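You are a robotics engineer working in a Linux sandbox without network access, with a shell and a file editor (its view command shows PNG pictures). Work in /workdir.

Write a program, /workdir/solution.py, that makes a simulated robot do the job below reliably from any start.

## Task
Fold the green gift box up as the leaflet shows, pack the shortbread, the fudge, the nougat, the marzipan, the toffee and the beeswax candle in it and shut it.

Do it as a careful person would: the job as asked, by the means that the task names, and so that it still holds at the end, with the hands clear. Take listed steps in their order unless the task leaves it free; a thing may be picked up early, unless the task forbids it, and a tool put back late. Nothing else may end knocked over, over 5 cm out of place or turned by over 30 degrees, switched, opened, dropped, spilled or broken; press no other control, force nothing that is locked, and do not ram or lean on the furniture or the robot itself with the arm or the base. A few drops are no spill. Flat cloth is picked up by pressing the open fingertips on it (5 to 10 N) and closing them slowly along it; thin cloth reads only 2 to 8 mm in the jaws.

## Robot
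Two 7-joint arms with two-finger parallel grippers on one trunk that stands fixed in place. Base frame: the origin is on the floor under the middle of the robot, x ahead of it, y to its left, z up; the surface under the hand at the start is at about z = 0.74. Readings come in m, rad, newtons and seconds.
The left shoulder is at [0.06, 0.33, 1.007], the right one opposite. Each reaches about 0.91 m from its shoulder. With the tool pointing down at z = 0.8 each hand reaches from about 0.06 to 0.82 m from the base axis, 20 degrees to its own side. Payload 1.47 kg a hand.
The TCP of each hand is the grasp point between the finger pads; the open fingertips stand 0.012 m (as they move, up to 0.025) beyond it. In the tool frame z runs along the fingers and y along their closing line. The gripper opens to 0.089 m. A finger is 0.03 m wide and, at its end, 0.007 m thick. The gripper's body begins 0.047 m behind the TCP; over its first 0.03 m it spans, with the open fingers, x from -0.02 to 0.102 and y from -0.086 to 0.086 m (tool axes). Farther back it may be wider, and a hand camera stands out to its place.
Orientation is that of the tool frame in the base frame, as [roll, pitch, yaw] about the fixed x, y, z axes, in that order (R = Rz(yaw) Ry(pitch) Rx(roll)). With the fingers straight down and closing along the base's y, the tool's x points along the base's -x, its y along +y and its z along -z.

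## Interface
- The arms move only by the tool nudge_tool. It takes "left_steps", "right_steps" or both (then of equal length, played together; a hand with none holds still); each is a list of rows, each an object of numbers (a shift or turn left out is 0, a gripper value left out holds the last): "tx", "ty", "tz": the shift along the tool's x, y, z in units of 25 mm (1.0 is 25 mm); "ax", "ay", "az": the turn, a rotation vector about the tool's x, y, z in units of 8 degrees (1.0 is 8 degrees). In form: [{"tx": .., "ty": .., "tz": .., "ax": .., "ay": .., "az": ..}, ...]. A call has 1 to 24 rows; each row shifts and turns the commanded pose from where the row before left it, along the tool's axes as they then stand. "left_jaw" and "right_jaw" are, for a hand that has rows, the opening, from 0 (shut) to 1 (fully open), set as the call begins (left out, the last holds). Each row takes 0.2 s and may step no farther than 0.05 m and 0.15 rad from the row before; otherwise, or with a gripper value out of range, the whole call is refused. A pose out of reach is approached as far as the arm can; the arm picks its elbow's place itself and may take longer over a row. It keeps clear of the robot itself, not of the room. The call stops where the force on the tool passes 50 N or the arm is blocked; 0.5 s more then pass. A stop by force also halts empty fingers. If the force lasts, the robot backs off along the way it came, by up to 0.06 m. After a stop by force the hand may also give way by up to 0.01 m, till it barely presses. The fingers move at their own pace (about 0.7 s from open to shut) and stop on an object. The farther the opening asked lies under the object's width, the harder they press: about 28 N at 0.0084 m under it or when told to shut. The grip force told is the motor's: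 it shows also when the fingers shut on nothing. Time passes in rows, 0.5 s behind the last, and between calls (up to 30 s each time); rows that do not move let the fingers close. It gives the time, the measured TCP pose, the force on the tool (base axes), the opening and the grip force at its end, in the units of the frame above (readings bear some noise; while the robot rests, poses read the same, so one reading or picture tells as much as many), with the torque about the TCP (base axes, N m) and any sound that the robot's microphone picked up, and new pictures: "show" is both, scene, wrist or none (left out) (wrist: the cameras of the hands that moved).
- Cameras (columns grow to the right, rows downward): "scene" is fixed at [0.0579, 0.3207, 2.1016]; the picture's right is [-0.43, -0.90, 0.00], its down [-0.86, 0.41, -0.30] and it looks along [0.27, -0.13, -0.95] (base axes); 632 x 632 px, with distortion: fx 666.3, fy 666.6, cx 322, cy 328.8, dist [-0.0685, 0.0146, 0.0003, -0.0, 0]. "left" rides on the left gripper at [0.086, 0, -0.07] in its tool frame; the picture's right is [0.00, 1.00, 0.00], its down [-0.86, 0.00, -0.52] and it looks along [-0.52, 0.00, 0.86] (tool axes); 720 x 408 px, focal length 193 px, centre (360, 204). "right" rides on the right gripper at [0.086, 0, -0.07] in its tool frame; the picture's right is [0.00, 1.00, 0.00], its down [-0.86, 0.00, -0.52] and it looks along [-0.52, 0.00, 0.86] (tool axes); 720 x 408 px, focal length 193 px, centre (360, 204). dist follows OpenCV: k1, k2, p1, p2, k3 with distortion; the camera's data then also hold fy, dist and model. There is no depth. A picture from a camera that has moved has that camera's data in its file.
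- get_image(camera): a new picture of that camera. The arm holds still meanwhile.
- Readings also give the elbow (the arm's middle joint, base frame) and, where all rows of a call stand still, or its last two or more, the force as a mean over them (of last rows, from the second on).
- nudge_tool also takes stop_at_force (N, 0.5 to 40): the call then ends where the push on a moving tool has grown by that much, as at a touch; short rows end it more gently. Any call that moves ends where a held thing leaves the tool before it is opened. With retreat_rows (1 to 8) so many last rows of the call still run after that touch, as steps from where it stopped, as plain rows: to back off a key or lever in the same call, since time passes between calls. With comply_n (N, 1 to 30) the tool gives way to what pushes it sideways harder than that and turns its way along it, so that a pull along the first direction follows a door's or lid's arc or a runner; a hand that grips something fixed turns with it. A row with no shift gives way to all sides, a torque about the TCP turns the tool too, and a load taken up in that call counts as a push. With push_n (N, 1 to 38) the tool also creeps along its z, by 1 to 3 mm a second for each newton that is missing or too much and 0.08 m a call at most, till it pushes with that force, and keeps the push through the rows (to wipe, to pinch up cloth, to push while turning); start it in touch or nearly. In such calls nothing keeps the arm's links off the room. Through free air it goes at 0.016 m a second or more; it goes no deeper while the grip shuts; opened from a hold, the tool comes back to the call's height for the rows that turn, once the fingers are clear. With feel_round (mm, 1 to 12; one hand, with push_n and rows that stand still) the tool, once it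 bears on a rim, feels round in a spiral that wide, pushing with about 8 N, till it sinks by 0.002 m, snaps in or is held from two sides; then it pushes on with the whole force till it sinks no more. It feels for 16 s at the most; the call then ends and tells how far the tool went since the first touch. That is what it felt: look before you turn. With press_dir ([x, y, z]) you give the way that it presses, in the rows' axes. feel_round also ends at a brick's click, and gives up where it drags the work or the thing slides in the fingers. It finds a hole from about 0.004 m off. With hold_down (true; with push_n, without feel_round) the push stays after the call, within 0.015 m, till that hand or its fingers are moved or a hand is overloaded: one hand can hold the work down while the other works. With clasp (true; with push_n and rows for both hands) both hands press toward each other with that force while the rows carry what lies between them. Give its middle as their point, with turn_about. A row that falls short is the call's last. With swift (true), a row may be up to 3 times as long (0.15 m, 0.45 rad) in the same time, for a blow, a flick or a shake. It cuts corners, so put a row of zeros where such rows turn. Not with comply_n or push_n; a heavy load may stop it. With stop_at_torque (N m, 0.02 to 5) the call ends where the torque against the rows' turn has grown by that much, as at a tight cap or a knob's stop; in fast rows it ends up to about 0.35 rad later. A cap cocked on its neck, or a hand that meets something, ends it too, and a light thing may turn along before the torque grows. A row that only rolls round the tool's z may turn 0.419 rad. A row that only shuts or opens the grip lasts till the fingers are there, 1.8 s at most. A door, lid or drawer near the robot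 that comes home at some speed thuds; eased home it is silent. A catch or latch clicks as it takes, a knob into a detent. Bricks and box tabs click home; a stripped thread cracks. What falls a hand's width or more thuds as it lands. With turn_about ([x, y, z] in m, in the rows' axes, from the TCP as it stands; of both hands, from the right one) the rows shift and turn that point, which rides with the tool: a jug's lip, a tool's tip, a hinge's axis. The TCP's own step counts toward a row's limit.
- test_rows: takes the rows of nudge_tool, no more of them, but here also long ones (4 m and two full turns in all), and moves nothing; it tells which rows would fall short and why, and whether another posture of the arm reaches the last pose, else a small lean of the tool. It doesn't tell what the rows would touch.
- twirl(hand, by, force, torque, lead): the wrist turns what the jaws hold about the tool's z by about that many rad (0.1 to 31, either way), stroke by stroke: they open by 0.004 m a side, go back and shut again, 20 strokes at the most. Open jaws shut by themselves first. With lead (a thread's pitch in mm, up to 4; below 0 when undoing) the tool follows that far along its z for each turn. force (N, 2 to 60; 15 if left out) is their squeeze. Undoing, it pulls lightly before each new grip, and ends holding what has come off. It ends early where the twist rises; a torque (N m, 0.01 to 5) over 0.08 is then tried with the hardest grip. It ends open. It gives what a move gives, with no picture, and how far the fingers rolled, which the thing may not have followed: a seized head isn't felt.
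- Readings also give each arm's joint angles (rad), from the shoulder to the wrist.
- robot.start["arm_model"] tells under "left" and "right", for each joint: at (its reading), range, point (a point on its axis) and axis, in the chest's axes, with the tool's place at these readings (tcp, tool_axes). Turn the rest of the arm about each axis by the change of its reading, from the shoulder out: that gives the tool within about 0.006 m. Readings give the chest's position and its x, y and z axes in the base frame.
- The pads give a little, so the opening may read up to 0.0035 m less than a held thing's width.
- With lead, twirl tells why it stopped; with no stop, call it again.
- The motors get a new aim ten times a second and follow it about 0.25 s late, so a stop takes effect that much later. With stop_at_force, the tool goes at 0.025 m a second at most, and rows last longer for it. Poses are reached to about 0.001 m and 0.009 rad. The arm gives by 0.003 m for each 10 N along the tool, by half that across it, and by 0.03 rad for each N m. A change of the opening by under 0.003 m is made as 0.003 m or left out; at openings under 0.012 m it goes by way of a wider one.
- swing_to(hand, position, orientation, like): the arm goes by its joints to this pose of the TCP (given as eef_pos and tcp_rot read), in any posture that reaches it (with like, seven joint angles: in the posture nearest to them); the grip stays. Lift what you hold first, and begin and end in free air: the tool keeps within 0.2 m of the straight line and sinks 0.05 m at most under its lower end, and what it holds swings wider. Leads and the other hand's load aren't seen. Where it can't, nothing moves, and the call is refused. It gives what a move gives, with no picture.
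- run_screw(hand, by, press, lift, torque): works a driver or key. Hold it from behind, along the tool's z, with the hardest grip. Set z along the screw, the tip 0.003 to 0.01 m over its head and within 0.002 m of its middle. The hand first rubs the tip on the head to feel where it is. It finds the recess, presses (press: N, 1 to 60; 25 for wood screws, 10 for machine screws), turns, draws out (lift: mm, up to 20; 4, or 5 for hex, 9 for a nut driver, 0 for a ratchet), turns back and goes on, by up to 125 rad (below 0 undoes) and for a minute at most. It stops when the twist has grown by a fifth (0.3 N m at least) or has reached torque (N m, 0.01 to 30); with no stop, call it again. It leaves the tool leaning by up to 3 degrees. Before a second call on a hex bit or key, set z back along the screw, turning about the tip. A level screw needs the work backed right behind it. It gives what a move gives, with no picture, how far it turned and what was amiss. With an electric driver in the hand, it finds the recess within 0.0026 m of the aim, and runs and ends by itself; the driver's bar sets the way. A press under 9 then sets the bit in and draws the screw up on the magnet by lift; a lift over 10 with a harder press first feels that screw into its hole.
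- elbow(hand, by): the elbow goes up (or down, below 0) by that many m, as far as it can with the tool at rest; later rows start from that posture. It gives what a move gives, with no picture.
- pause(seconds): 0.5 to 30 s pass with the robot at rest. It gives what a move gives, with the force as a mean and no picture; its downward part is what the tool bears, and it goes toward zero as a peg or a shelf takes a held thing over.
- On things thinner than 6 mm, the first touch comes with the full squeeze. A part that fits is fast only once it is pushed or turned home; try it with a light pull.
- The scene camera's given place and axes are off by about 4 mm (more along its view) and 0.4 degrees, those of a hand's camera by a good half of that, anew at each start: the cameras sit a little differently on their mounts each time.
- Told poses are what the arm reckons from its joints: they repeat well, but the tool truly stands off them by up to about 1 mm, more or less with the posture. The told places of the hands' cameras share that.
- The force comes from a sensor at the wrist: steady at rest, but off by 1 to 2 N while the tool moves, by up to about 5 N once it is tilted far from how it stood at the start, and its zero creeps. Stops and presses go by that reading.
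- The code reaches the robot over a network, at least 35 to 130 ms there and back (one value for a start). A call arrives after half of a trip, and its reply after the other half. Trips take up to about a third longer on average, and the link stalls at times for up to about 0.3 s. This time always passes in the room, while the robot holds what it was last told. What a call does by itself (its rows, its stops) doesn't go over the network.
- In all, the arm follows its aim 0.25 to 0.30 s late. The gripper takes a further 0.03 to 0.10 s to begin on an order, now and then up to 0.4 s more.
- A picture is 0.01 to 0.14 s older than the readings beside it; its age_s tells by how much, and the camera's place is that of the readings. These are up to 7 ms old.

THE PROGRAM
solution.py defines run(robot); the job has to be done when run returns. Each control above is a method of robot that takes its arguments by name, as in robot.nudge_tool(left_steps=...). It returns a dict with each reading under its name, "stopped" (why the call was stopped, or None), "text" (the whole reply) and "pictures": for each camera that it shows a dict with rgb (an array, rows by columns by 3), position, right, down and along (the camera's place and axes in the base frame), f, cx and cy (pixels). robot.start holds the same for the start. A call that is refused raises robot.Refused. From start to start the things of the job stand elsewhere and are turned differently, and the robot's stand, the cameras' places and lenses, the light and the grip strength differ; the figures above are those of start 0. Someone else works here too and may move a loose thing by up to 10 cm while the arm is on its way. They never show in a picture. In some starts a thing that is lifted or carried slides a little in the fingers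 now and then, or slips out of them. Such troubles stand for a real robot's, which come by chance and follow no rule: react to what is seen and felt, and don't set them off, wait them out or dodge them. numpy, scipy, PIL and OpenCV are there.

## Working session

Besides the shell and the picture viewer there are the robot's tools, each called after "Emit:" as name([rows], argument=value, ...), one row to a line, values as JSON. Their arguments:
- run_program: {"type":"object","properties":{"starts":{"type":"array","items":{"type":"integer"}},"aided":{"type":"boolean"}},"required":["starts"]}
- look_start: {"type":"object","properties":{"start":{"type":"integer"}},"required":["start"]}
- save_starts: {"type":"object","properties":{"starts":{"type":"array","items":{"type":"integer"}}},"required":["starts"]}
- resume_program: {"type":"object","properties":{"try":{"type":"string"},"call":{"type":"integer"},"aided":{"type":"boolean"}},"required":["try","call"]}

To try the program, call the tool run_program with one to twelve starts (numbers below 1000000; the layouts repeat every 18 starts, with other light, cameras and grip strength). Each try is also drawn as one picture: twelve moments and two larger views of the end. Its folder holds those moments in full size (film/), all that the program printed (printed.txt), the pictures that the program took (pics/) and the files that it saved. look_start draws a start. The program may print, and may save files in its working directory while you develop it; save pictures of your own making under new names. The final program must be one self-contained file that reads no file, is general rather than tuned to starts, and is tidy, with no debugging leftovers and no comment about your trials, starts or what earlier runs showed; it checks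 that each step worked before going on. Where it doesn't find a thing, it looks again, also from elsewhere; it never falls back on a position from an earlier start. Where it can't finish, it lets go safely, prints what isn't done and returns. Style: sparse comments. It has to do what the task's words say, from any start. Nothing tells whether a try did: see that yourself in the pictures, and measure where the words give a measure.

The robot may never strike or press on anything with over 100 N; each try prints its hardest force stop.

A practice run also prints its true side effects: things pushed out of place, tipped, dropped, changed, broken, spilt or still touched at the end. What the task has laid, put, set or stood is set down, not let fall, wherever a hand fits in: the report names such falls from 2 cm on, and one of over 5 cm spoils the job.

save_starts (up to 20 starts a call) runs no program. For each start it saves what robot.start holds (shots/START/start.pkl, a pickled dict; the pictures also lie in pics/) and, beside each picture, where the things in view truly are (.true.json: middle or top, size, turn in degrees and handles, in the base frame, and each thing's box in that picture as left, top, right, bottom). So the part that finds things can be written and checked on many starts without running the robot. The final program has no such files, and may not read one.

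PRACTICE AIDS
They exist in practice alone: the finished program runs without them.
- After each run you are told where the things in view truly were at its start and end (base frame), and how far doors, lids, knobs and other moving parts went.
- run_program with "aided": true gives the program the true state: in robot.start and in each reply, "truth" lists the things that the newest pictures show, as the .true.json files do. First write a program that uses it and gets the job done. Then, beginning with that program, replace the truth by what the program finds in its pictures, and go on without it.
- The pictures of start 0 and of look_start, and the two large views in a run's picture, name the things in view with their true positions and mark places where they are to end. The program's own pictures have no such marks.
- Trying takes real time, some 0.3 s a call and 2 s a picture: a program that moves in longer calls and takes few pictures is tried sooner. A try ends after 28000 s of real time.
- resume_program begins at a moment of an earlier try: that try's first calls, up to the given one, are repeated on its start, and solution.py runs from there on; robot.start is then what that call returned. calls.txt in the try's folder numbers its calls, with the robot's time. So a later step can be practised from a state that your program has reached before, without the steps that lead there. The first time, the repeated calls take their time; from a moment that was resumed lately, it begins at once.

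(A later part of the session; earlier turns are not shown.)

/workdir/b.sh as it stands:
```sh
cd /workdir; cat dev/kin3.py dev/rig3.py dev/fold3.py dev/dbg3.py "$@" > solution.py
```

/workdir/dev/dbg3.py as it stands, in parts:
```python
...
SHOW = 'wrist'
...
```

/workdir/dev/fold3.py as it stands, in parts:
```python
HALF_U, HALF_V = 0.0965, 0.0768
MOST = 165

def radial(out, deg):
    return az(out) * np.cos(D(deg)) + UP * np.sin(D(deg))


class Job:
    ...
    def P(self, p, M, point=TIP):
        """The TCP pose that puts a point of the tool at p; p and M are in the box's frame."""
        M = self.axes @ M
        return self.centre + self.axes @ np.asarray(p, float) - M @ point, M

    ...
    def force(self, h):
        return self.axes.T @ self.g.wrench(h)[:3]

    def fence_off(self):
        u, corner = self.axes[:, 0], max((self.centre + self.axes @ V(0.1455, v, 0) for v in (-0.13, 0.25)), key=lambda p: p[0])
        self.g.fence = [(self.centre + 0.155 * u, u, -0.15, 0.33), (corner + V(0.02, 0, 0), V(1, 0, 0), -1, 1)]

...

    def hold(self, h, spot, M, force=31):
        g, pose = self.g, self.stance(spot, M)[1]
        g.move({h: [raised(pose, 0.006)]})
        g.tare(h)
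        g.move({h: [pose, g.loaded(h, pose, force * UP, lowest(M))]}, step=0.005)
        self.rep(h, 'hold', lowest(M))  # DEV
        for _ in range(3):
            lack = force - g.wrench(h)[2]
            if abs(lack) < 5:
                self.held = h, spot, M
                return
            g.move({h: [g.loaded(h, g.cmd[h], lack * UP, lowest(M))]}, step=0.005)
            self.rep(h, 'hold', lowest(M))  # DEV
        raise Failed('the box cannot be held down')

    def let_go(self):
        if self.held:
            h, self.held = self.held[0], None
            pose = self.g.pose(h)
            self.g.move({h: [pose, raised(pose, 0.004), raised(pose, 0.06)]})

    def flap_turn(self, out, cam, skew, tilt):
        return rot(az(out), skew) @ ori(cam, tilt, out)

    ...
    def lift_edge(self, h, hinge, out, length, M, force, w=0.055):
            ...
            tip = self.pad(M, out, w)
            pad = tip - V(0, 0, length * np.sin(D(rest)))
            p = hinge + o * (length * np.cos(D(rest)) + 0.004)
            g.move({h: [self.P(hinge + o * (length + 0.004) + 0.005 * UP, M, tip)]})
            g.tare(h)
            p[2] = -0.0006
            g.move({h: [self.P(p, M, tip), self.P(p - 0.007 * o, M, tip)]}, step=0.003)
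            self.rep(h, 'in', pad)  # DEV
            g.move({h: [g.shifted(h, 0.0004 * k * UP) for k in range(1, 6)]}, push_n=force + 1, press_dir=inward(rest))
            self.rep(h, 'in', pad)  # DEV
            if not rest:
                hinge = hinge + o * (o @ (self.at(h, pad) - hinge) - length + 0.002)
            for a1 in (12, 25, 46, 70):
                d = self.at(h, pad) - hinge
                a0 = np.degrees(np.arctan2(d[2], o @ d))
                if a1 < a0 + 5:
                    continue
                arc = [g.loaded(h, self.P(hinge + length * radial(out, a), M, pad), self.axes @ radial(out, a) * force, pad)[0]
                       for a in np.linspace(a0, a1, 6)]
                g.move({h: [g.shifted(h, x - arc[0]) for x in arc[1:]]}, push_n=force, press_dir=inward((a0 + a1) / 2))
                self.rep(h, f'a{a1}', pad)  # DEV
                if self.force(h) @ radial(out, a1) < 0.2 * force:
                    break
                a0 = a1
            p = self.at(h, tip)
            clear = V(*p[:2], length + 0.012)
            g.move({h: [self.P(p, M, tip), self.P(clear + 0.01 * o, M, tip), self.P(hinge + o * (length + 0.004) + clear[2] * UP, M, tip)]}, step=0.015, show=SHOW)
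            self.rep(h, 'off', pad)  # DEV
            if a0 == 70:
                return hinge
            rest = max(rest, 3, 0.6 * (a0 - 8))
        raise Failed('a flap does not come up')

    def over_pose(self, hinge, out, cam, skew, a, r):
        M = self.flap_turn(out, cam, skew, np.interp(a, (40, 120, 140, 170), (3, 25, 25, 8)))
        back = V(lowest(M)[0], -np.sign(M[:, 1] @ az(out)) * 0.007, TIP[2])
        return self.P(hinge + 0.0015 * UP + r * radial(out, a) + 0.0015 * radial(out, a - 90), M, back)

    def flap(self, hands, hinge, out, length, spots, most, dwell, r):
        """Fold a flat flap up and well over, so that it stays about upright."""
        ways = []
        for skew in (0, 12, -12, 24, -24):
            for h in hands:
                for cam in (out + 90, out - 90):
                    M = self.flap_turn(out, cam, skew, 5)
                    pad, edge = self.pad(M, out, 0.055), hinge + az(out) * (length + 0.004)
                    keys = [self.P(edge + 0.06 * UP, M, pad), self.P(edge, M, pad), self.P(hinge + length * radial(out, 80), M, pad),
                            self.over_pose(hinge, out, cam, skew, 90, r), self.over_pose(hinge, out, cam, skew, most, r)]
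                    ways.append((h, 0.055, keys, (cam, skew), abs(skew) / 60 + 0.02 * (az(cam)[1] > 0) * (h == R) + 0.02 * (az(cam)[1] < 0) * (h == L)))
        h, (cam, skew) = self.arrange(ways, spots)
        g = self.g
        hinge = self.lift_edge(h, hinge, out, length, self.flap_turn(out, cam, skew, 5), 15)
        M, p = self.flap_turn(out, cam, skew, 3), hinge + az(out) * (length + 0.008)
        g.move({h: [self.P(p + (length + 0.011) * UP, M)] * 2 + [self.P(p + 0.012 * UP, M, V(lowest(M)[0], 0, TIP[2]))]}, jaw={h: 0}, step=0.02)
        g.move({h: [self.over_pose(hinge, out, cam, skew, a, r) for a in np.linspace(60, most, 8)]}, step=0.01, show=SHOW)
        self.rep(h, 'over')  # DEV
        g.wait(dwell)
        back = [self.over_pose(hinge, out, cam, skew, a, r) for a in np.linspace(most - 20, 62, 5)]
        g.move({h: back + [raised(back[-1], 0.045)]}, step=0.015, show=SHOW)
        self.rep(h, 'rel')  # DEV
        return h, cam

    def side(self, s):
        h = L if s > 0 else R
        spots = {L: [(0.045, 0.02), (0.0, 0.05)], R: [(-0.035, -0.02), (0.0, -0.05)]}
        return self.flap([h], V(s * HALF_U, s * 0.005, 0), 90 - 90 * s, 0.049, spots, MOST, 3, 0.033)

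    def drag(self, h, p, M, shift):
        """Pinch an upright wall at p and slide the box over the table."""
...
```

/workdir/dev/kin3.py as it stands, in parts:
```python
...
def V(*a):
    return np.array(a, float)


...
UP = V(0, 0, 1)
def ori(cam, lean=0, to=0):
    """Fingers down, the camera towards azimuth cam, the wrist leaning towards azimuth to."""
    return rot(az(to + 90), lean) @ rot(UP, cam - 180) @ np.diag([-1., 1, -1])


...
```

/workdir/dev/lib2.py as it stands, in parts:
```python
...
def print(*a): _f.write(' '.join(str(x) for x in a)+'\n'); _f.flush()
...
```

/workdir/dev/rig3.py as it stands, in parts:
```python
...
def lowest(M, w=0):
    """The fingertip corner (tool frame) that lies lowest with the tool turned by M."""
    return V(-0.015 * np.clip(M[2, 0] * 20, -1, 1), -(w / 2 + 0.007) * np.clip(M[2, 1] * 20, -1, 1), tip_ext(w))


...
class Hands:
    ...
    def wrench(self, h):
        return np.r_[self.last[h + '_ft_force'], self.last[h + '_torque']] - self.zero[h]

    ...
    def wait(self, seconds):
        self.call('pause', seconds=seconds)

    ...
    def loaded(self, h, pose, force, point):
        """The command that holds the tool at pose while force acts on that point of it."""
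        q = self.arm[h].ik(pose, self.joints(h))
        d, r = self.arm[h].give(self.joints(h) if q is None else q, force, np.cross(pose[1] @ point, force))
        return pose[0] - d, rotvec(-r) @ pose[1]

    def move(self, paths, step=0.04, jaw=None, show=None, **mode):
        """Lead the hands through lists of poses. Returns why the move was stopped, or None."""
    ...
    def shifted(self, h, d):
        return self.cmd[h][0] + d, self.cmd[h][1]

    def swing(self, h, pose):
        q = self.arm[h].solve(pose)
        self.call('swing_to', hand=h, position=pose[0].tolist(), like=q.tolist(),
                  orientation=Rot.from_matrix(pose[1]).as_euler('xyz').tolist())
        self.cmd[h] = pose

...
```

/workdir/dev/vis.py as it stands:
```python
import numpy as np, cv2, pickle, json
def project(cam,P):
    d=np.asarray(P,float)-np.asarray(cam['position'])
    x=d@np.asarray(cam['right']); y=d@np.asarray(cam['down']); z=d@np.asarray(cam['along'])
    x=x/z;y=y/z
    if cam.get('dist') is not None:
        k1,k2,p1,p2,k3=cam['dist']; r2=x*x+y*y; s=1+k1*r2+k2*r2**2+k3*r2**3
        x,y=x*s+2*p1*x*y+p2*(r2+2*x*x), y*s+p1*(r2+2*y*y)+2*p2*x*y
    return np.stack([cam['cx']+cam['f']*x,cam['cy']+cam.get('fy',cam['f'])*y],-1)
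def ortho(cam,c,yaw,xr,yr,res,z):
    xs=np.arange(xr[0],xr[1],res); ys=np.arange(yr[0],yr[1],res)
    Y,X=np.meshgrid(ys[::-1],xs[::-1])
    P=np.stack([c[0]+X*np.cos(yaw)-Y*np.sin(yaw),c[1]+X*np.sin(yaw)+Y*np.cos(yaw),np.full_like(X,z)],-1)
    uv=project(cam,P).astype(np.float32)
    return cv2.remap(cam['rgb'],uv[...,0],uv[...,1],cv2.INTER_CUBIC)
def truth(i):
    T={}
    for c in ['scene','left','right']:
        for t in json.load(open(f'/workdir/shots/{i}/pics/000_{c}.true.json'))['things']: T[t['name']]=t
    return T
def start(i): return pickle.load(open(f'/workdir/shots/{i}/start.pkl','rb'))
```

```bash
cd /workdir; cut -c1-200 runs/022_start5/log.txt | head -50; echo; cut -c1-220 runs/022_start3/log.txt | grep -vE " (in|a12|a25|a46|hold) "
```

```text
arrange right score 1.00 cost 0.00 0.15 moves 2 hold (0.045, 0.02) 90.0 [-20.  14.   0.]
#6 hold t=19.7 l p=[45.4 20.   1.6] F=[ 1.9 -0.6 26.1]  
#8 in t=22.3 r p=[-143.9   -4.4    0.2] F=[-1.5  0.   1.9]  
#9 in t=24.5 r p=[-142.    -4.3   -0.5] F=[-14.7  -2.2   4.5]  
#10 a12 t=26.1 r p=[-140.1   -4.8    4.5] F=[-11.8  -0.2  -0.9]  ls=5
#11 a25 t=27.7 r p=[-127.7   -6.6   19. ] F=[ 0.4  0.  -0.7]  
#12 off t=29.3 r p=[-148.5   -5.    60.6] F=[ 0.2 -0.  -0.3]  
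#14 in t=31.9 r p=[-141.1   -4.1    3. ] F=[-1.2  0.3  1.8]  
#15 in t=34.1 r p=[-136.9   -4.2    1.9] F=[-15.7  -3.    6.1]  
#16 a12 t=35.7 r p=[-137.3   -4.     3.7] F=[-13.5  -0.5  -0.1]  ls=2
#17 a25 t=37.4 r p=[-135.1   -4.4   13.8] F=[-16.   -1.3   0. ]  ls=14
#18 a46 t=39.1 r p=[-111.4   -6.2   28.4] F=[ 0.1  0.  -0.1]  ls=3
#19 off t=41.0 r p=[-147.8   -4.7   63.7] F=[-0.2  0.1 -0.2]  ls=3
#21 in t=43.6 r p=[-141.2   -4.6    5.9] F=[-0.4 -0.  -0.1]  ls=3
#22 in t=45.8 r p=[-135.4   -4.5    5.3] F=[-13.7  -2.5   4.9]  ls=2
#23 a25 t=47.4 r p=[-132.6   -4.4   11.2] F=[-14.7  -1.6   0.2]  ls=10
#24 a46 t=49.0 r p=[-124.3   -4.2   25.8] F=[-16.1  -1.8   2.8]  ls=26
#25 a70 t=50.6 r p=[-105.1   -3.5   46.1] F=[-12.5  -1.1  13. ]  ls=59
#26 off t=52.7 r p=[-148.3   -4.6   66.3] F=[-0.2  0.  -0.2]  ls=26
#28 over t=57.7 r p=[-70.3  -5.    9.4] F=[-0.3  0.1 -0.4]  ls=25
#30 rel t=63.6 r p=[-118.3   -4.1   73.3] F=[-0.3  0.1 -0.2]  ls=25
box moved [13.5  1.7  0. ] 30.0 0 [0.592, 0.228, 0.741]
#34 pinch t=69.2 r p=[-95.7   0.5  27.4] F=[ 0.   0.  -0.2]  ls=25
box moved [34.1  0.5  0. ] 30.0 0 [0.591, 0.228, 0.742]

#14 a70 t=33.7 r p=[-111.6   -5.6   44.5] F=[-9.3 -0.6 12.9]  ls=68
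#15 off t=35.3 r p=[-147.7   -5.1   62. ] F=[ 0.4 -0.1  0.3]  ls=31
#17 over t=40.2 r p=[-74.2  -3.6  19.1] F=[-12.6  -5.6  16.1]  ls=144 lfe=-18 lbe=-18
#19 rel t=46.2 r p=[-118.2   -5.5   74.5] F=[0.1 0.1 0. ]  ls=84 lfe=-17 lbe=-18
box moved [ 1.  -0.1  0. ] 6.0 0 [0.422, 0.12, 0.741]
resync [2.  0.4 0.7] [-0.004  0.001 -0.002]
#24 pinch t=52.5 r p=[-97.5   0.1  27.1] F=[-0.2  0.2 -0.3]  ls=90 lbe=-18 lfe=-17
box moved [-0.2 -0.3  0. ] 6.0 0 [0.387, 0.116, 0.742]
#39 a70 t=82.4 l p=[108.4   7.1  43.8] F=[10.2  2.3 13.1]  rs=66 ls=84 lfe=-17
#40 off t=84.2 l p=[147.    4.2  61.5] F=[ 0.2 -0.1 -0.2]  rs=31 ls=84 lfe=-17
#42 over t=89.1 l p=[75.2  3.3 18.7] F=[ 6.6  1.  11.6]  rs=139 rfe=-8 rbe=-8 ls=84 lfe=-17
#44 rel t=95.1 l p=[116.8   4.5  74.1] F=[ 0.4 -0.  -0.4]  rs=80 ls=84 rfe=-3 lfe=-17 rbe=-3
box moved [-4.1 -0.6  0. ] 7.0 0 [0.383, 0.115, 0.741]
#47 ear40 t=100.7 l p=[ 85.5 113.9   9.8] F=[ 1.   0.3 -0.4]  rbe=37 rs=84 ls=84
#48 ear t=103.1 l p=[57.3 52.2 20.7] F=[-0.1  0.5  0.4]  rbe=138 rs=79 ls=84 rfe=-3
#49 rel t=105.3 l p=[ 72.  108.1  74.8] F=[-0.3  0.3 -0.1]  rbe=69 ls=84 rs=78 rfe=-3 lfe=-17
box moved [0. 0. 0.] 7.0 0 [0.383, 0.115, 0.741]
#56 ear40 t=117.4 r p=[-84.9 115.2  10.1] F=[-0.4  0.9 -0.3]  lbe=38 rbe=69 ls=84
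#57 ear t=119.8 r p=[-56.8  53.7  20.6] F=[0.5 0.4 0.7]  lbe=136 ls=81 rbe=69 rs=78
#58 rel t=122.7 r p=[-70.  108.4  73.4] F=[ 0.2 -0.1  0.1]  rbe=69 lbe=68 ls=81
box moved [0. 0. 0.] 7.0 0 [0.383, 0.115, 0.742]
#61 ear40 t=129.9 r p=[ -85.7 -113.9    9.7] F=[-0.9 -0.4 -0.6]  lfe=38 rbe=69
#62 ear t=133.1 r p=[-56.9 -53.1  20.3] F=[ 0.2 -0.6  0.2]  lfe=135 ls=81 rbe=69
#63 rel t=135.1 r p=[ -71.7 -108.7   73.9] F=[ 0.1 -0.  -0.5]  rbe=69 lfe=71
box moved [0. 0. 0.] 7.0 0 [0.383, 0.115, 0.742]
#66 ear40 t=141.5 r p=[  84.6 -115.1    9.7] F=[ 1.1 -0.1 -0.1]  rfe=38 rbe=69
#67 ear t=144.0 r p=[ 55.5 -53.3  20.5] F=[-0.4 -0.1  0.5]  rfe=135 rs=79 rbe=69
#68 rel t=146.2 r p=[  70.3 -109.1   74.5] F=[-0.2 -0.1  0.5]  rbe=69 rfe=68
box moved [0. 0. 0.] 7.0 0 [0.383, 0.115, 0.742]
#80 a70 t=167.3 r p=[  -1.2 -142.4   45.5] F=[ 2.4 -7.4 11.3]  iw=62 wt=11 rbe=69 lbe=68 lfe=71 rfe=68
#81 off t=169.1 r p=[   0.7 -181.3   62.5] F=[-0.1  0.1 -0.1]  iw=28 rbe=69 lbe=68 wt=2 rs=78 ls=80
#83 over t=173.8 r p=[   1.1 -111.4   21.9] F=[ 0.1 -4.   2. ]  iw=128 wt=14 fw=4 rbe=69 rfe=75 lbe=68 lfe=75
#85 rel t=177.1 r p=[   0.8 -151.1   74.7] F=[0.1 0.5 0.2]  iw=68 rbe=69 lbe=68 wt=3 rs=78 fw=1 ls=81
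#88 pinch t=181.3 r p=[   0.1 -136.2   25.8] F=[ 0.6 -2.9 -0.2]  iw=71 wt=4 fw=2 rbe=69 lbe=68 rfe=68 lfe=71
#89 raise 40 t=183.1 r p=[   0.3 -122.3   57.6] F=[ 0.8 -4.1 -1.8]  iw=43 wt=3 fw=37 rbe=69 lbe=68 rfe=69 lfe=72
#90 raise 70 t=184.5 r p=[  0.3 -98.5  75.1] F=[-1.  -6.   1.7]  iw=22 fw=66 rbe=69 lbe=68 rfe=80 lfe=82
#91 raise 91 t=186.0 r p=[  0.5 -77.6  79.7] F=[ 0.2 -4.8  3. ]  iw=4 fw=88 rbe=69 lbe=68 rfe=89 lfe=89
#93 released t=191.8 r p=[   0.4 -104.3  115.3] F=[ 0.1 -0.6  0. ]  iw=34 rbe=69 lbe=68 wt=3 rs=72 ls=75 fw=46
box moved [0.1 1.  0. ] 7.0 0 [0.383, 0.116, 0.741]
#94 behind t=193.1 r p=[   0.9 -145.2   77.1] F=[ 0.  -0.8  0.3]  iw=34 wt=3 rbe=69 lbe=68 fw=46 rs=72 ls=75
#95 roll (62, 8, 42) t=195.1 r p=[  0.7 -96.5  88. ] F=[-0.2 -1.5  0.5]  iw=44 wt=4 rbe=69 lbe=68 fw=60 rs=71 ls=74
#96 roll (70, 10, 65) t=196.6 r p=[  0.8 -70.4  82.4] F=[ 0.2 -1.5  0.5]  iw=60 wt=6 fw=70 rbe=69 lbe=68 rfe=82 lfe=83
#97 roll (74, 12, 95) t=198.0 r p=[  0.8 -51.2  67.9] F=[-0.6 -0.7  6.3]  iw=77 wt=8 fw=77 rbe=69 lbe=68 rfe=90 lfe=85
#98 roll (77, 20, 120) t=199.8 r p=[  2.  -47.2  56.5] F=[-3.3 -2.6 16.9]  iw=83 wt=9 fw=68 rbe=69 rfe=82 lbe=68 lfe=82
#99 roll (78, 30, 140) t=200.9 r p=[  2.3 -47.6  55.5] F=[-8.8 -5.8 35.7]  iw=84 wt=9 fw=68 rbe=69 rfe=82 lbe=68 lfe=82
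#100 w 0.03 0.0304 1.5 t=201.9 r p=[  2.8 -69.   57.8] F=[-2.7 -3.2  7.6]  iw=83 wt=9 fw=73 rbe=69 lbe=68 rfe=88 lfe=85
#101 w 0.021 0.0253 10.8 t=203.1 r p=[  3.3 -58.8  53.4] F=[-10.2   3.3  42.9]  iw=80 wt=12 fw=94 rbe=69 lbe=68 rfe=117 lfe=113
#102 w 0.013 0.0058 2.6 t=204.3 r p=[  3.4 -54.3  55.8] F=[-0.8 -2.9  4.6]  iw=86 wt=11 fw=91 rbe=69 lbe=68 rfe=92 lfe=91
#103 w 0 0.0 22.2 t=205.5 r p=[  3.8 -56.2  49.2] F=[-8.2  8.5 42.6]  iw=102 wt=13 fw=89 rfe=89 rbe=69 lbe=68 lfe=89
#104 open t=208.2 r p=[  3.5 -53.4  54.7] F=[-0.8 -1.4  5.6]  iw=96 wt=10 fw=74 rbe=69 lbe=68 rfe=86 lfe=86
#105 up t=209.4 r p=[  1.3 -75.   99.9] F=[-0.  -0.9  0.2]  iw=44 rbe=69 lbe=68 wt=4 fw=49 rs=80 ls=81
box moved [ 1.  -0.1  0. ] 7.0 0 [0.384, 0.116, 0.741]
```

```bash
cd /workdir; cut -c1-220 runs/022_start7/log.txt | grep -vE " (in|a12|a25|a46|hold) t"
```

```text
arrange right score 1.00 cost 0.02 0.16 moves 2 hold (0.0, 0.05) 90.0 [-20.  14.   0.]
#15 a70 t=37.5 r p=[-105.1   -5.3   44.5] F=[-7.1 -3.1 12.8]  ls=75
#16 off t=39.4 r p=[-148.2   -5.9   60.5] F=[ 0.4 -0.4 -0.1]  ls=36
#18 over t=44.3 r p=[-74.1  -3.7  18.1] F=[-9.1 -7.3 16.2]  ls=143 lbe=-15 lfe=-15
#20 rel t=50.4 r p=[-118.8   -6.    72.5] F=[0.1 0.  0. ]  ls=83 lbe=-11 lfe=-11
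box moved [4.  1.1 0. ] 0.0 0 [0.358, 0.167, 0.741]
#24 pinch t=56.1 r p=[-96.8  -0.9  26.5] F=[-0.3  0.5  0.4]  ls=90 lbe=-11 lfe=-11
box moved [-1.  0.  0.] 0.0 0 [0.322, 0.167, 0.742]
arrange left score 1.00 cost 0.00 0.20 moves 2 hold (0.0, -0.05) -150.0 [27. 19. -0.]
resync [-0.6 -1.5 -2.1] [ 0.002  0.007 -0.003]
#41 a70 t=89.1 l p=[108.4   5.9  44.2] F=[10.7  4.1 14.5]  rs=67 lfe=-11 ls=83
#42 off t=91.0 l p=[146.4   4.2  61.8] F=[ 0.3 -0.1  0.3]  rs=31 lfe=-11 ls=83
#44 over t=95.9 l p=[75.2  4.  18.9] F=[ 7.9  1.3 12.5]  rs=140 rfe=-9 rbe=-9 lfe=-11 ls=83
#46 rel t=102.0 l p=[116.8   4.5  75. ] F=[ 0.9  0.1 -0.1]  rs=81 lfe=-11 ls=83 rfe=-5 rbe=-5
box moved [-4. -1.  0.] 1.0 0 [0.318, 0.166, 0.741]
arrange left score 1.00 cost 0.05 0.00 moves 1 hold (0.0, -0.05) -150.0 [27. 19. -0.]
#49 ear40 t=107.5 l p=[ 86.1 113.7  10.9] F=[ 1.1  0.8 -0.1]  rbe=38 lfe=-11 ls=83
#50 ear t=110.1 l p=[57.3 53.1 21.4] F=[-0.9  0.  -0.2]  rbe=137 rs=80 lfe=-11 ls=83
#51 rel t=112.4 l p=[ 71.4 108.5  75.9] F=[-0.  -0.5 -0.5]  rbe=70 lfe=-11 ls=83 rfe=-5
box moved [0. 0. 0.] 1.0 0 [0.318, 0.166, 0.741]
arrange right score 0.68 cost 0.21 0.15 moves 2 hold (0.04, 0.15) 90.0 [-25.   0.   0.]
#58 ear40 t=125.0 r p=[-94.  117.8  14.7] F=[-5.6 -1.   1.4]  lbe=18 bw=-4 lid=3 rbe=70 ls=108
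#59 ear t=127.9 r p=[-56.7  57.5  27.5] F=[-0.5  3.1  2. ]  lbe=105 rbe=69 ls=87 rs=78
#60 rel t=130.5 r p=[-75.2 114.1  78.8] F=[-0.2  0.3  0. ]  rbe=69 lbe=52 rs=78 ls=83
box moved [51.8 -9.9  0. ] 18.0 0 [0.37, 0.157, 0.742]
arrange right score 1.00 cost 0.05 0.00 moves 1 hold (0.04, 0.15) 90.0 [-25.   0.   0.]
#63 ear40 t=137.1 r p=[ -85.3 -114.5   10.7] F=[-0.9 -0.1  0.1]  lfe=37 rbe=69 fw=1 ls=86
#64 ear t=139.6 r p=[-57.3 -53.1  21.2] F=[-0.  -0.4  0.5]  lfe=137 ls=80 rbe=69 fw=1
#65 rel t=141.8 r p=[ -71.2 -108.2   75.7] F=[-0.1  0.3  0. ]  lfe=69 rbe=69 fw=1 lbe=52
box moved [0. 0. 0.] 18.0 0 [0.37, 0.157, 0.742]
```

```bash
cd /workdir; python - <<'E'
import pickle,numpy as np
for run,a,b in (('022_start3',84,106),('021_start5',14,38)):
    H=pickle.load(open(f'runs/{run}/hist.pkl','rb'))
    for i in range(a,min(b,len(H))):
        T={t['name'][15:]:t for t in H[i][3].get('truth',[]) if t['name'].startswith('green gift box')}
        if '' not in T: continue
        c=np.array(T['']['centre']); y=np.radians(T['']['yaw']); Rm=np.array([[np.cos(y),np.sin(y),0],[-np.sin(y),np.cos(y),0],[0,0,1]])
        s=''
        for k in ('left front ear','right front ear','inner wall','wall top'):
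            if k in T: s+=f" {k[:7]} {np.round((Rm@(np.array(T[k]['centre'])-[c[0],c[1],0.74]))*1000)} {T[k].get('now')}"
        print(i+1,s, np.round(H[i][3]['right_ft_force'],1))
print(T.get('left front ear'))
E
python - <<'E'
import sys; sys.path.insert(0,'/workdir/dev')
import vis,numpy as np
from PIL import Image
best=[]
for i in (0,2,6,13):
    st=vis.start(i); T=vis.truth(i); b=T['green gift box']
    im=vis.ortho(st['pictures']['left'],b['centre'],np.radians(b['yaw']),(-0.16,0.16),(-0.2,0.33),0.0005,0.743)
    best.append(im)
Image.fromarray(np.vstack([np.hstack(best[:1]),np.hstack(best[2:3])])).save('/workdir/pics/m.png')
E
```

```text
85  inner w [  -1. -139.   25.] 67.6 wall to [  -1. -129.    3.] 3.4 [-0.2  0.5  0.2]
86  inner w [  -1. -139.   25.] 67.6 wall to [  -1. -129.    3.] 3.4 [-0.4  0.5  0. ]
87  left fr [-74. -83.  30.] 71.2 right f [ 74. -85.  31.] 67.8 inner w [  -1. -139.   25.] 67.6 wall to [  -1. -129.    3.] 3.4 [-0.4  0.1 -0.2]
88  left fr [-74. -83.  30.] 71.2 right f [ 74. -85.  31.] 67.8 inner w [  -1. -138.   26.] 70.6 wall to [  -1. -129.    3.] 3.5 [ 0.5 -2.3 -0.2]
89  left fr [-74. -82.  30.] 72.3 right f [ 75. -85.  31.] 69.0 inner w [  -1. -124.   58.] 43.2 wall to [  -0. -118.   32.] 2.9 [ 0.9 -3.5 -1.8]
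90  left fr [-75. -77.  32.] 81.9 right f [ 76. -79.  33.] 80.5 inner w [  -1. -100.   75.] 21.5 wall to [ -1. -98.  49.] 0.5 [-0.7 -5.6  1.7]
91  left fr [-75. -73.  32.] 88.8 right f [ 75. -75.  33.] 88.7 inner w [ -1. -79.  80.] 3.5 wall to [ -1. -80.  53.] 0.3 [ 0.4 -4.2  3. ]
92  left fr [-75. -73.  32.] 88.9 right f [ 75. -75.  33.] 88.8 inner w [ -1. -79.  80.] 3.1 wall to [ -1. -79.  53.] 0.3 [ 0.2 -3.9  2.7]
93  inner w [  -1. -118.   65.] 33.5 wall to [  -1. -113.   39.] 3.2 [-0.2 -0.1  0. ]
94  inner w [  -1. -118.   65.] 33.5 wall to [  -1. -113.   39.] 3.2 [-0.3 -0.3  0.3]
95  inner w [ -1. -97.  72.] 44.5 wall to [  -1. -103.   46.] 3.7 [-0.4 -1.   0.5]
96  left fr [-76. -76.  32.] 82.8 right f [ 76. -78.  34.] 81.7 inner w [ -1. -79.  70.] 60.0 wall to [ -1. -95.  50.] 5.6 [ 0.  -1.   0.5]
97  left fr [-76. -75.  32.] 85.4 right f [ 77. -74.  34.] 90.0 inner w [ -0. -66.  62.] 76.9 wall to [ -1. -89.  52.] 7.8 [-0.9 -0.3  6.3]
98  left fr [-75. -77.  32.] 82.5 right f [ 75. -78.  33.] 82.0 inner w [ -1. -73.  61.] 82.9 wall to [ -1. -96.  50.] 8.7 [-3.4 -2.5 16.9]
99  left fr [-75. -77.  32.] 82.4 right f [ 75. -79.  33.] 81.9 inner w [ -0. -75.  60.] 83.5 wall to [ -1. -96.  49.] 9.2 [-8.4 -6.3 35.7]
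100  left fr [-75. -75.  32.] 85.4 right f [ 75. -75.  33.] 88.0 inner w [ -0. -68.  60.] 82.9 wall to [ -0. -91.  51.] 9.1 [-2.7 -3.   7.6]
101  left fr [-74. -61.  30.] 112.7 right f [ 75. -61.  30.] 116.8 inner w [  0. -48.  54.] 79.7 wall to [  0. -73.  53.] 12.0 [-10.9   2.5  42.9]
102  left fr [-71. -72.  30.] 91.4 right f [ 72. -72.  30.] 91.5 inner w [ -0. -51.  53.] 85.7 wall to [ -0. -76.  53.] 10.7 [-0.8 -2.5  4.6]
103  left fr [-72. -73.  30.] 89.4 right f [ 70. -74.  30.] 89.4 inner w [ -1. -54.  46.] 101.6 wall to [ -1. -76.  53.] 13.2 [-9.6  7.9 42.6]
104  left fr [-72. -75.  30.] 86.2 right f [ 70. -75.  30.] 86.2 inner w [ -0. -66.  54.] 95.9 wall to [ -1. -90.  51.] 10.0 [-1.  -1.   5.6]
105  inner w [  -0. -110.   67.] 43.6 wall to [  -1. -111.   41.] 3.5 [-0.3 -0.4  0.2]
106  left fr [-72. -79.  30.] 79.9 right f [ 72. -79.  30.] 79.1 inner w [  -0. -110.   67.] 43.6 wall to [  -1. -111.   41.] 3.5 [-0.5 -0.4  0.2]
15  left fr [-76. -82.  32.] 70.2 right f [ 79. -82.  34.] 71.1 inner w [  -0. -145.   22.] 47.4 wall to [  -0. -128.    2.] 5.6 [ 1.  -0.8  0.4]
16  left fr [-76. -82.  32.] 70.2 right f [ 79. -82.  34.] 71.1 inner w [  -0. -137.   26.] 65.5 wall to [  -0. -128.    3.] 8.4 [2.1 1.3 1.5]
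17  left fr [-77. -83.  32.] 70.2 right f [ 80. -83.  34.] 71.1 inner w [  -1. -125.   56.] 41.8 wall to [   0. -119.   30.] 6.8 [ 1.1 -1.9 -3.1]
18  left fr [-78. -79.  34.] 78.2 right f [ 79. -80.  34.] 77.4 inner w [   0. -103.   74.] 22.3 wall to [   0. -101.   47.] 3.5 [ 2.  -4.1 -0.3]
19  left fr [-77. -75.  34.] 86.8 right f [ 78. -75.  35.] 86.7 inner w [  0. -82.  80.] 6.6 wall to [  0. -82.  53.] 2.2 [ 1.9 -4.1  1.5]
20  left fr [-77. -74.  34.] 87.2 right f [ 78. -75.  35.] 87.1 inner w [ -0. -81.  80.] 5.5 wall to [  0. -82.  53.] 2.2 [ 1.  -4.3  2.3]
21  inner w [  -1. -119.   64.] 29.1 wall to [  -0. -112.   39.] 5.8 [ 0.3 -0.6  0.1]
22  inner w [  -1. -119.   64.] 29.1 wall to [  -0. -112.   39.] 5.8 [ 0.9 -0.5  0.2]
23  left fr [-78. -77.  34.] 82.6 right f [ 78. -78.  34.] 82.3 inner w [  0. -80.  74.] 41.2 wall to [ -0. -91.  51.] 7.5 [ 1.7 -1.3  0.9]
24  left fr [-77. -75.  34.] 85.9 right f [ 78. -75.  35.] 85.7 inner w [ -0. -68.  73.] 43.8 wall to [ -0. -85.  52.] 8.0 [ 1.7 -1.7  0.7]
25  left fr [-77. -71.  34.] 95.6 right f [ 78. -70.  34.] 96.7 inner w [  0. -57.  67.] 57.1 wall to [ -0. -79.  53.] 9.8 [ 0.9 -1.8  4.4]
26  left fr [-76. -63.  32.] 109.8 right f [ 77. -62.  32.] 111.5 inner w [  0. -47.  60.] 64.2 wall to [  1. -71.  53.] 10.4 [-4.  -0.9 13.5]
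27  left fr [-76. -62.  32.] 111.3 right f [ 77. -62.  32.] 113.0 inner w [  0. -47.  59.] 65.2 wall to [ -0. -71.  53.] 11.7 [-7.1 -3.2 19.4]
28  left fr [-75. -68.  32.] 99.6 right f [ 75. -68.  32.] 101.9 inner w [ -0. -54.  60.] 71.7 wall to [ -1. -77.  53.] 11.3 [3.2 0.6 6.6]
29  left fr [-74. -66.  32.] 103.5 right f [ 76. -66.  32.] 105.8 inner w [  1. -51.  59.] 71.2 wall to [ -0. -74.  53.] 11.1 [ 1.8 -3.6  9.4]
30  left fr [-74. -66.  32.] 104.4 right f [ 75. -65.  32.] 106.8 inner w [  0. -49.  58.] 71.1 wall to [ -0. -74.  53.] 11.1 [ 3.9 -4.   8.8]
31  left fr [-74. -69.  32.] 97.1 right f [ 75. -69.  32.] 99.0 inner w [ -0. -52.  60.] 70.7 wall to [ -0. -77.  53.] 10.3 [ 1.4 -5.6  9.6]
32  left fr [-74. -71.  32.] 94.6 right f [ 74. -70.  32.] 96.5 inner w [ -0. -54.  60.] 74.2 wall to [  0. -78.  53.] 9.0 [ 2.9 -0.2  7.3]
33  left fr [-74. -73.  32.] 89.0 right f [ 74. -73.  32.] 91.0 inner w [ -0. -58.  60.] 78.6 wall to [  1. -81.  53.] 9.0 [2.4 0.3 7.1]
34  left fr [-73. -75.  31.] 87.3 right f [ 73. -74.  32.] 88.4 inner w [  0. -60.  59.] 80.7 wall to [ -0. -83.  53.] 9.0 [1.6 0.4 7.1]
35  left fr [-73. -75.  31.] 87.2 right f [ 73. -75.  31.] 87.8 inner w [ -0. -60.  59.] 81.7 wall to [  0. -84.  53.] 9.0 [1.9 0.  7.1]
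36  left fr [-73. -73.  31.] 91.9 right f [ 73. -72.  31.] 92.5 inner w [  0. -53.  60.] 69.9 wall to [ -0. -77.  53.] 10.6 [ 0.2 -0.9  5.1]
37  inner w [  -0. -106.   68.] 42.3 wall to [  -1. -108.   42.] 5.8 [ 0.4 -0.5  0.3]
38  left fr [-74. -79.  31.] 77.2 right f [ 75. -81.  32.] 76.0 inner w [  -0. -106.   68.] 42.3 wall to [  -1. -108.   42.] 5.8 [ 0.3 -0.6 -0.1]
{'name': 'green gift box left front ear', 'centre': [0.524, 0.099, 0.771], 'handles': [[0.547, 0.106, 0.767]], 'moves': 'turns', 'axis': [-0.2, -0.11, 0.97], 'pivot': [0.496, 0.091, 0.766], 'now': 77.2, 'shut_open': [90.0, 0.0]}
```

View /workdir/pics/m.png

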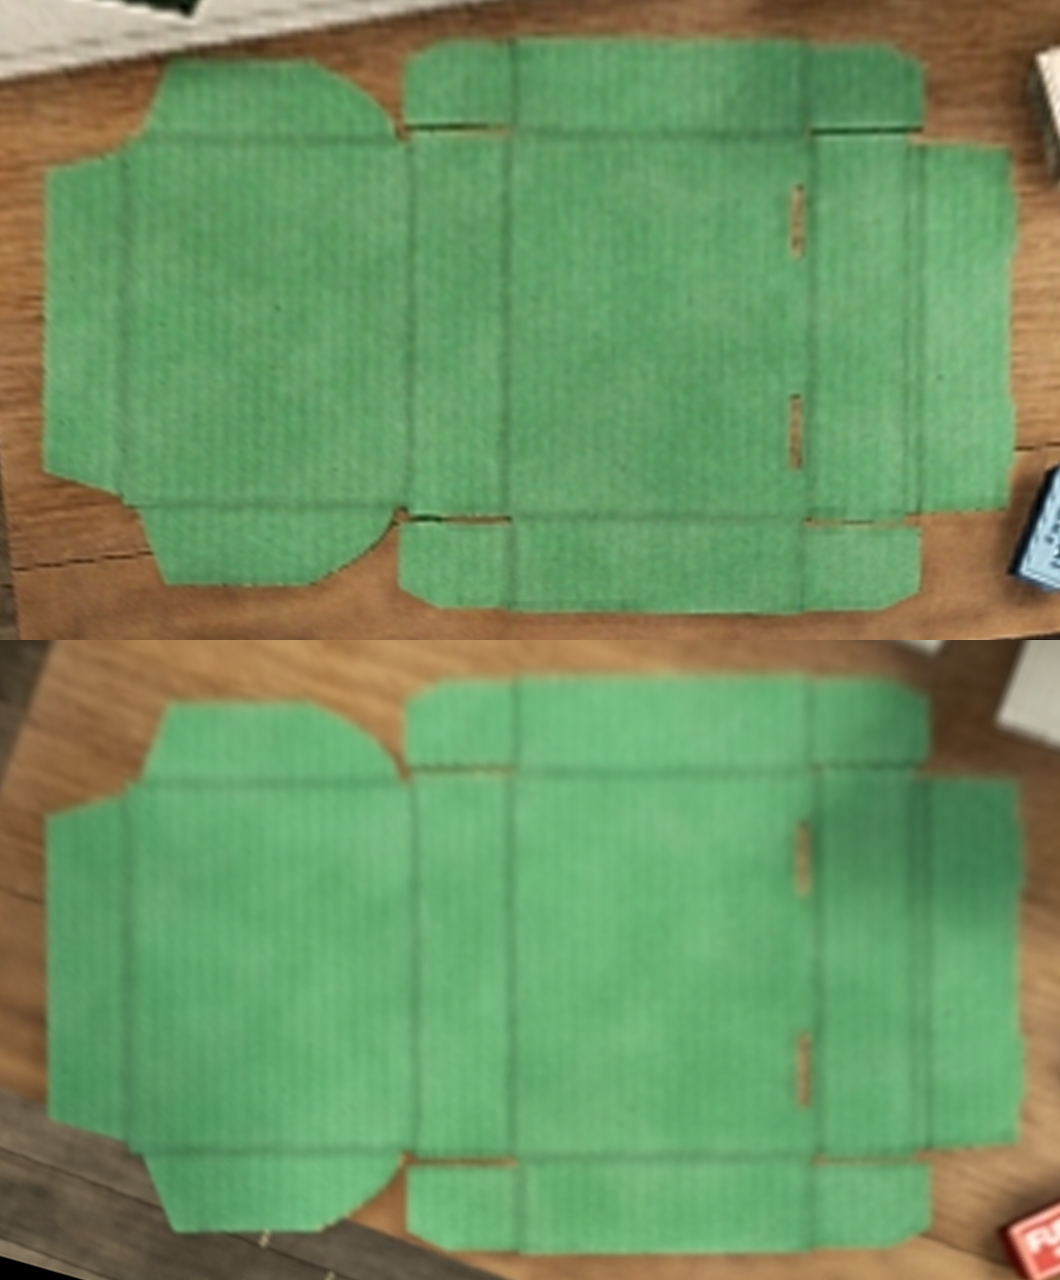

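```bash
cd /workdir; python - <<'E'
s=open('dev/fold3.py').read()
a=s.index("            for a1 in (12, 25, 46, 70):")
b=s.index("            p = self.at(h, tip)\n")
s=s[:a]+'''            for a1, rows in ((42, 5), (72, 3)):
                d = self.at(h, pad) - hinge
                a0 = np.degrees(np.arctan2(d[2], o @ d))
                load = lambda a: self.axes @ (radial(out, a) * force - radial(out, a + 90) * 4 * np.clip((a - rest) / 15, 0, 1))
                arc = [g.loaded(h, self.P(hinge + length * radial(out, a), M, pad), load(a), pad)[0] for a in np.linspace(a0, a1, rows + 1)]
                g.move({h: [g.shifted(h, x - arc[0]) for x in arc[1:]]}, push_n=force, press_dir=inward((a0 + a1) / 2 - 5))
                self.rep(h, f'a{a1}', pad)  # DEV
                if self.force(h) @ radial(out, a1) < 0.2 * force:
                    break
                a0 = a1
'''+s[b:]
s=s.replace("if a0 == 70:","if a0 == 72:")
s=s.replace("g.move({h: [g.shifted(h, 0.0004 * k * UP) for k in range(1, 6)]}, push_n=force + 1","g.move({h: [g.shifted(h, 0.0003 * k * UP) for k in range(1, 4)]}, push_n=force + 1")
s=s.replace("if abs(lack) < 5:","if abs(lack) < 3:").replace("def hold(self, h, spot, M, force=31)","def hold(self, h, spot, M, force=33)")
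s=s.replace("""        g.move({h: [self.over_pose(hinge, out, cam, skew, a, r) for a in np.linspace(60, most, 8)]}, step=0.01, show=SHOW)
        self.rep(h, 'over')  # DEV
        g.wait(dwell)
""","""        g.move({h: [self.over_pose(hinge, out, cam, skew, a, r) for a in np.linspace(30, most, 8)]}, step=0.012, show=SHOW)
        self.rep(h, 'over')  # DEV
        if dwell > 1:
            self.squash(h, hinge, out, cam, skew)
        g.wait(dwell)
""")
s=s.replace("    def side(self, s):","""    def squash(self, h, hinge, out, cam, skew):
        g, M = self.g, self.flap_turn(out, cam, skew, 10)
        at = lambda a, r, n: self.P(hinge + 0.0015 * UP + r * radial(out, a) + n * radial(out, a - 90), M, lowest(M))
        g.move({h: [at(135, 0.03, 0.006), at(135, 0.04, 0.004)]}, step=0.008)
        for a in (150, 160, 168, 175, 182, 189):
            stopped = g.move({h: [at(a, 0.04, 0.0015)]}, step=0.004, show=SHOW)
            self.rep(h, f'squash {a}', lowest(M))  # DEV
            if stopped or g.wrench(h)[2] > 33:
                break

    def side(self, s):""")
s=s.replace("MOST = 165","MOST = 135")
open('dev/fold3.py','w').write(s)
E
cat > dev/e16.py <<'E'


def run(robot):
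    j = Job(robot); g = j.g; j.true(); j.fence_off()
    g.swing(L, (j.centre + V(0, 0.1, 0.22), ori(90))); g.swing(R, (V(0.48, -0.12, 0.92), ori(300)))
    h, cam = j.side(-1); j.true()
    j.drag(R, V(-HALF_U, 0, 0.028), ori(cam, 0, 180), V(-0.035, 0, 0)); j.true()
    j.side(1); j.true()
    j.let_go()
E
sh b.sh dev/e16.py; export OMP_NUM_THREADS=1; python dev/fake.py 3 5
```

```text
3 ok t=101 cpu=6 gap=0.011 R1.0/02* L0.9/00* []
5 ok t=92 cpu=1 gap=0.012 R1.0/00* L1.0/00* []
```

Emit:
run_program(starts=[3,5], aided=true)

```text
start 3: the program ran to its end; ended at 101 s after 53 calls; force stops 0; side effects: none; picture: runs/023_start3/film.png
truly, at the start (base frame, m): green gift box middle [0.421, 0.12, 0.741], turned 6.0 degrees; shortbread middle [0.309, -0.157, 0.75], turned 174.0 degrees; green gift box inside top [0.421, 0.122, 0.743], turned 6.0 degrees; fudge middle [0.313, -0.075, 0.75], turned -84.0 degrees; nougat middle [0.259, -0.07, 0.75], turned -96.0 degrees; marzipan middle [0.376, -0.163, 0.749], turned 100.0 degrees; toffee middle [0.414, -0.238, 0.749], turned -97.0 degrees; beeswax candle middle [0.287, -0.229, 0.75], turned 101.0 degrees; orange flat plug middle [0.403, -0.343, 0.745], turned -95.0 degrees; brushroll leaflet middle [0.652, -0.2, 0.873], turned 85.0 degrees; orange round plug middle [0.4, -0.389, 0.746], turned -95.0 degrees; orange charging lead middle [0.303, -0.358, 0.742]; green gift box left side middle [0.301, 0.108, 0.741], turned to -0.0 degrees (shut 90.0, open 0.0); green gift box front wall middle [0.431, 0.02, 0.741], turned to -0.0 degrees (shut 90.0, open 0.0); green gift box left front ear middle [0.311, 0.006, 0.741], turned to -0.0 degrees (shut 90.0, open 0.0); green gift box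 inner wall middle [0.437, -0.034, 0.741], turned to -0.0 degrees (shut 90.0, open 0.0)
truly, at the end (base frame, m): green gift box middle [0.385, 0.115, 0.742], turned 7.0 degrees; shortbread middle [0.309, -0.157, 0.75], turned 174.0 degrees; green gift box inside top [0.385, 0.116, 0.743], turned 7.0 degrees; fudge middle [0.303, -0.078, 0.75], turned -76.0 degrees; nougat middle [0.259, -0.07, 0.75], turned -96.0 degrees; beeswax candle middle [0.287, -0.229, 0.75], turned 101.0 degrees; green gift box right side middle [0.479, 0.126, 0.766], turned to 95.5 degrees (shut 90.0, open 0.0); green gift box front wall middle [0.398, 0.015, 0.742], turned to 0.0 degrees (shut 90.0, open 0.0); green gift box right back ear middle [0.486, 0.221, 0.767], turned to -44.0 degrees (shut 90.0, open 0.0); green gift box wall top middle [0.401, -0.012, 0.742], turned to 0.0 degrees (shut 90.0, open 0.0); green gift box right front ear middle [0.51, 0.035, 0.767], turned to -44.0 degrees (shut 90.0, open 0.0); green gift box left side middle [0.289, 0.103, 0.766], turned to 89.9 degrees (shut 90.0, open 0.0); green gift box inner wall middle [0.404, -0.039, 0.742], turned to 0.0 degrees (shut 90.0, open 0.0); green gift box left front ear middle [0.281, 0.007, 0.765], turned to -44.2 degrees (shut 90.0, open 0.0); green gift box back wall middle [0.373, 0.215, 0.742], turned to -0.0 degrees (shut 90.0, open 0.0); green gift box left back ear middle [0.259, 0.193, 0.765], turned to -44.3 degrees (shut 90.0, open 0.0)
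truly, parts that move: green gift box left side turns from 90 (shut) to 0 (open) degrees: -0 at the start, -0 to 162.3 on the way, 89.9 at the end; green gift box front wall turns from 90 (shut) to 0 (open) degrees: -0 at the start, -0 to 0.1 on the way, 0 at the end; green gift box left front ear turns from 90 (shut) to 0 (open) degrees: -0 at the start, -78.9 to -0 on the way, -44.2 at the end; green gift box inner wall turns from 90 (shut) to 0 (open) degrees: -0 at the start, -0 to -0 on the way, 0 at the end; green gift box back wall turns from 90 (shut) to 0 (open) degrees: -0 at the start, -0.1 to -0 on the way, -0 at the end; green gift box lid turns from 90 (shut) to 0 (open) degrees: 0 at the start, 0 to 0 on the way, 0 at the end; green gift box right back ear turns from 90 (shut) to 0 (open) degrees: 0 at the start, -78.9 to 0 on the way, -44 at the end; green gift box left back ear turns from 90 (shut) to 0 (open) degrees: 0 at the start, -78.9 to 0 on the way, -44.3 at the end

start 5: the program ran to its end; ended at 97 s after 52 calls; force stops 0; side effects: none; picture: runs/023_start5/film.png
truly, at the start (base frame, m): green gift box middle [0.581, 0.22, 0.741], turned 29.0 degrees; shortbread middle [0.499, -0.187, 0.75], turned -46.0 degrees; green gift box inside top [0.58, 0.222, 0.743], turned 29.0 degrees; fudge middle [0.567, -0.1, 0.75], turned 175.0 degrees; nougat middle [0.707, -0.118, 0.75], turned 145.0 degrees; marzipan middle [0.494, -0.011, 0.749], turned -10.0 degrees; toffee middle [0.571, -0.041, 0.749], turned -109.0 degrees; beeswax candle middle [0.708, 0.018, 0.75], turned -120.0 degrees; orange charging lead middle [0.523, -0.258, 0.742]; orange flat plug middle [0.623, -0.238, 0.745], turned -92.0 degrees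; orange round plug middle [0.622, -0.284, 0.746], turned -92.0 degrees; green gift box left back ear middle [0.427, 0.25, 0.741], turned to 0.0 degrees (shut 90.0, open 0.0); red flat plug middle [0.62, -0.338, 0.745], turned -92.0 degrees; green gift box left side middle [0.476, 0.162, 0.741], turned to -0.0 degrees (shut 90.0, open 0.0); red charging lead middle [0.52, -0.358, 0.742]; green gift box back wall middle [0.533, 0.309, 0.741], turned to -0.0 degrees (shut 90.0, open 0.0)
truly, at the end (base frame, m): green gift box middle [0.551, 0.203, 0.742], turned 30.0 degrees; green gift box inside top [0.55, 0.205, 0.743], turned 30.0 degrees; nougat middle [0.707, -0.118, 0.75], turned 145.0 degrees; marzipan middle [0.494, -0.011, 0.749], turned -10.0 degrees; green gift box right side middle [0.632, 0.25, 0.766], turned to 95.2 degrees (shut 90.0, open 0.0); green gift box front wall middle [0.601, 0.116, 0.742], turned to 0.0 degrees (shut 90.0, open 0.0); green gift box right back ear middle [0.602, 0.34, 0.767], turned to -43.9 degrees (shut 90.0, open 0.0); green gift box right front ear middle [0.697, 0.179, 0.767], turned to -43.9 degrees (shut 90.0, open 0.0); green gift box wall top middle [0.614, 0.092, 0.742], turned to -0.0 degrees (shut 90.0, open 0.0); green gift box left side middle [0.467, 0.155, 0.766], turned to 89.9 degrees (shut 90.0, open 0.0); green gift box inner wall middle [0.628, 0.069, 0.742], turned to -0.0 degrees (shut 90.0, open 0.0); green gift box left front ear middle [0.496, 0.063, 0.765], turned to -44.1 degrees (shut 90.0, open 0.0); green gift box back wall middle [0.5, 0.291, 0.742], turned to 0.0 degrees (shut 90.0, open 0.0); green gift box left back ear middle [0.404, 0.226, 0.765], turned to -44.2 degrees (shut 90.0,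 open 0.0); green gift box right lid wing middle [0.547, 0.431, 0.742], turned to 0.0 degrees (shut 90.0, open 0.0); green gift box lid middle [0.453, 0.373, 0.742], turned to -0.0 degrees (shut 90.0, open 0.0)
truly, parts that move: green gift box left back ear turns from 90 (shut) to 0 (open) degrees: 0 at the start, -78.9 to 0 on the way, -44.2 at the end; green gift box left side turns from 90 (shut) to 0 (open) degrees: -0 at the start, -0 to 162 on the way, 89.9 at the end; green gift box back wall turns from 90 (shut) to 0 (open) degrees: -0 at the start, -0.1 to -0 on the way, 0 at the end; green gift box right back ear turns from 90 (shut) to 0 (open) degrees: 0 at the start, -78.9 to 0 on the way, -43.9 at the end; green gift box right side turns from 90 (shut) to 0 (open) degrees: 0 at the start, 0 to 161.6 on the way, 95.2 at the end; green gift box lid turns from 90 (shut) to 0 (open) degrees: -0 at the start, -0 to -0 on the way, -0 at the end; green gift box right lid wing turns from 90 (shut) to 0 (open) degrees: 0 at the start, 0 to 0 on the way, 0 at the end; green gift box left front ear turns from 90 (shut) to 0 (open) degrees: -0 at the start, -78.9 to -0 on the way, -44.1 at the end
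```

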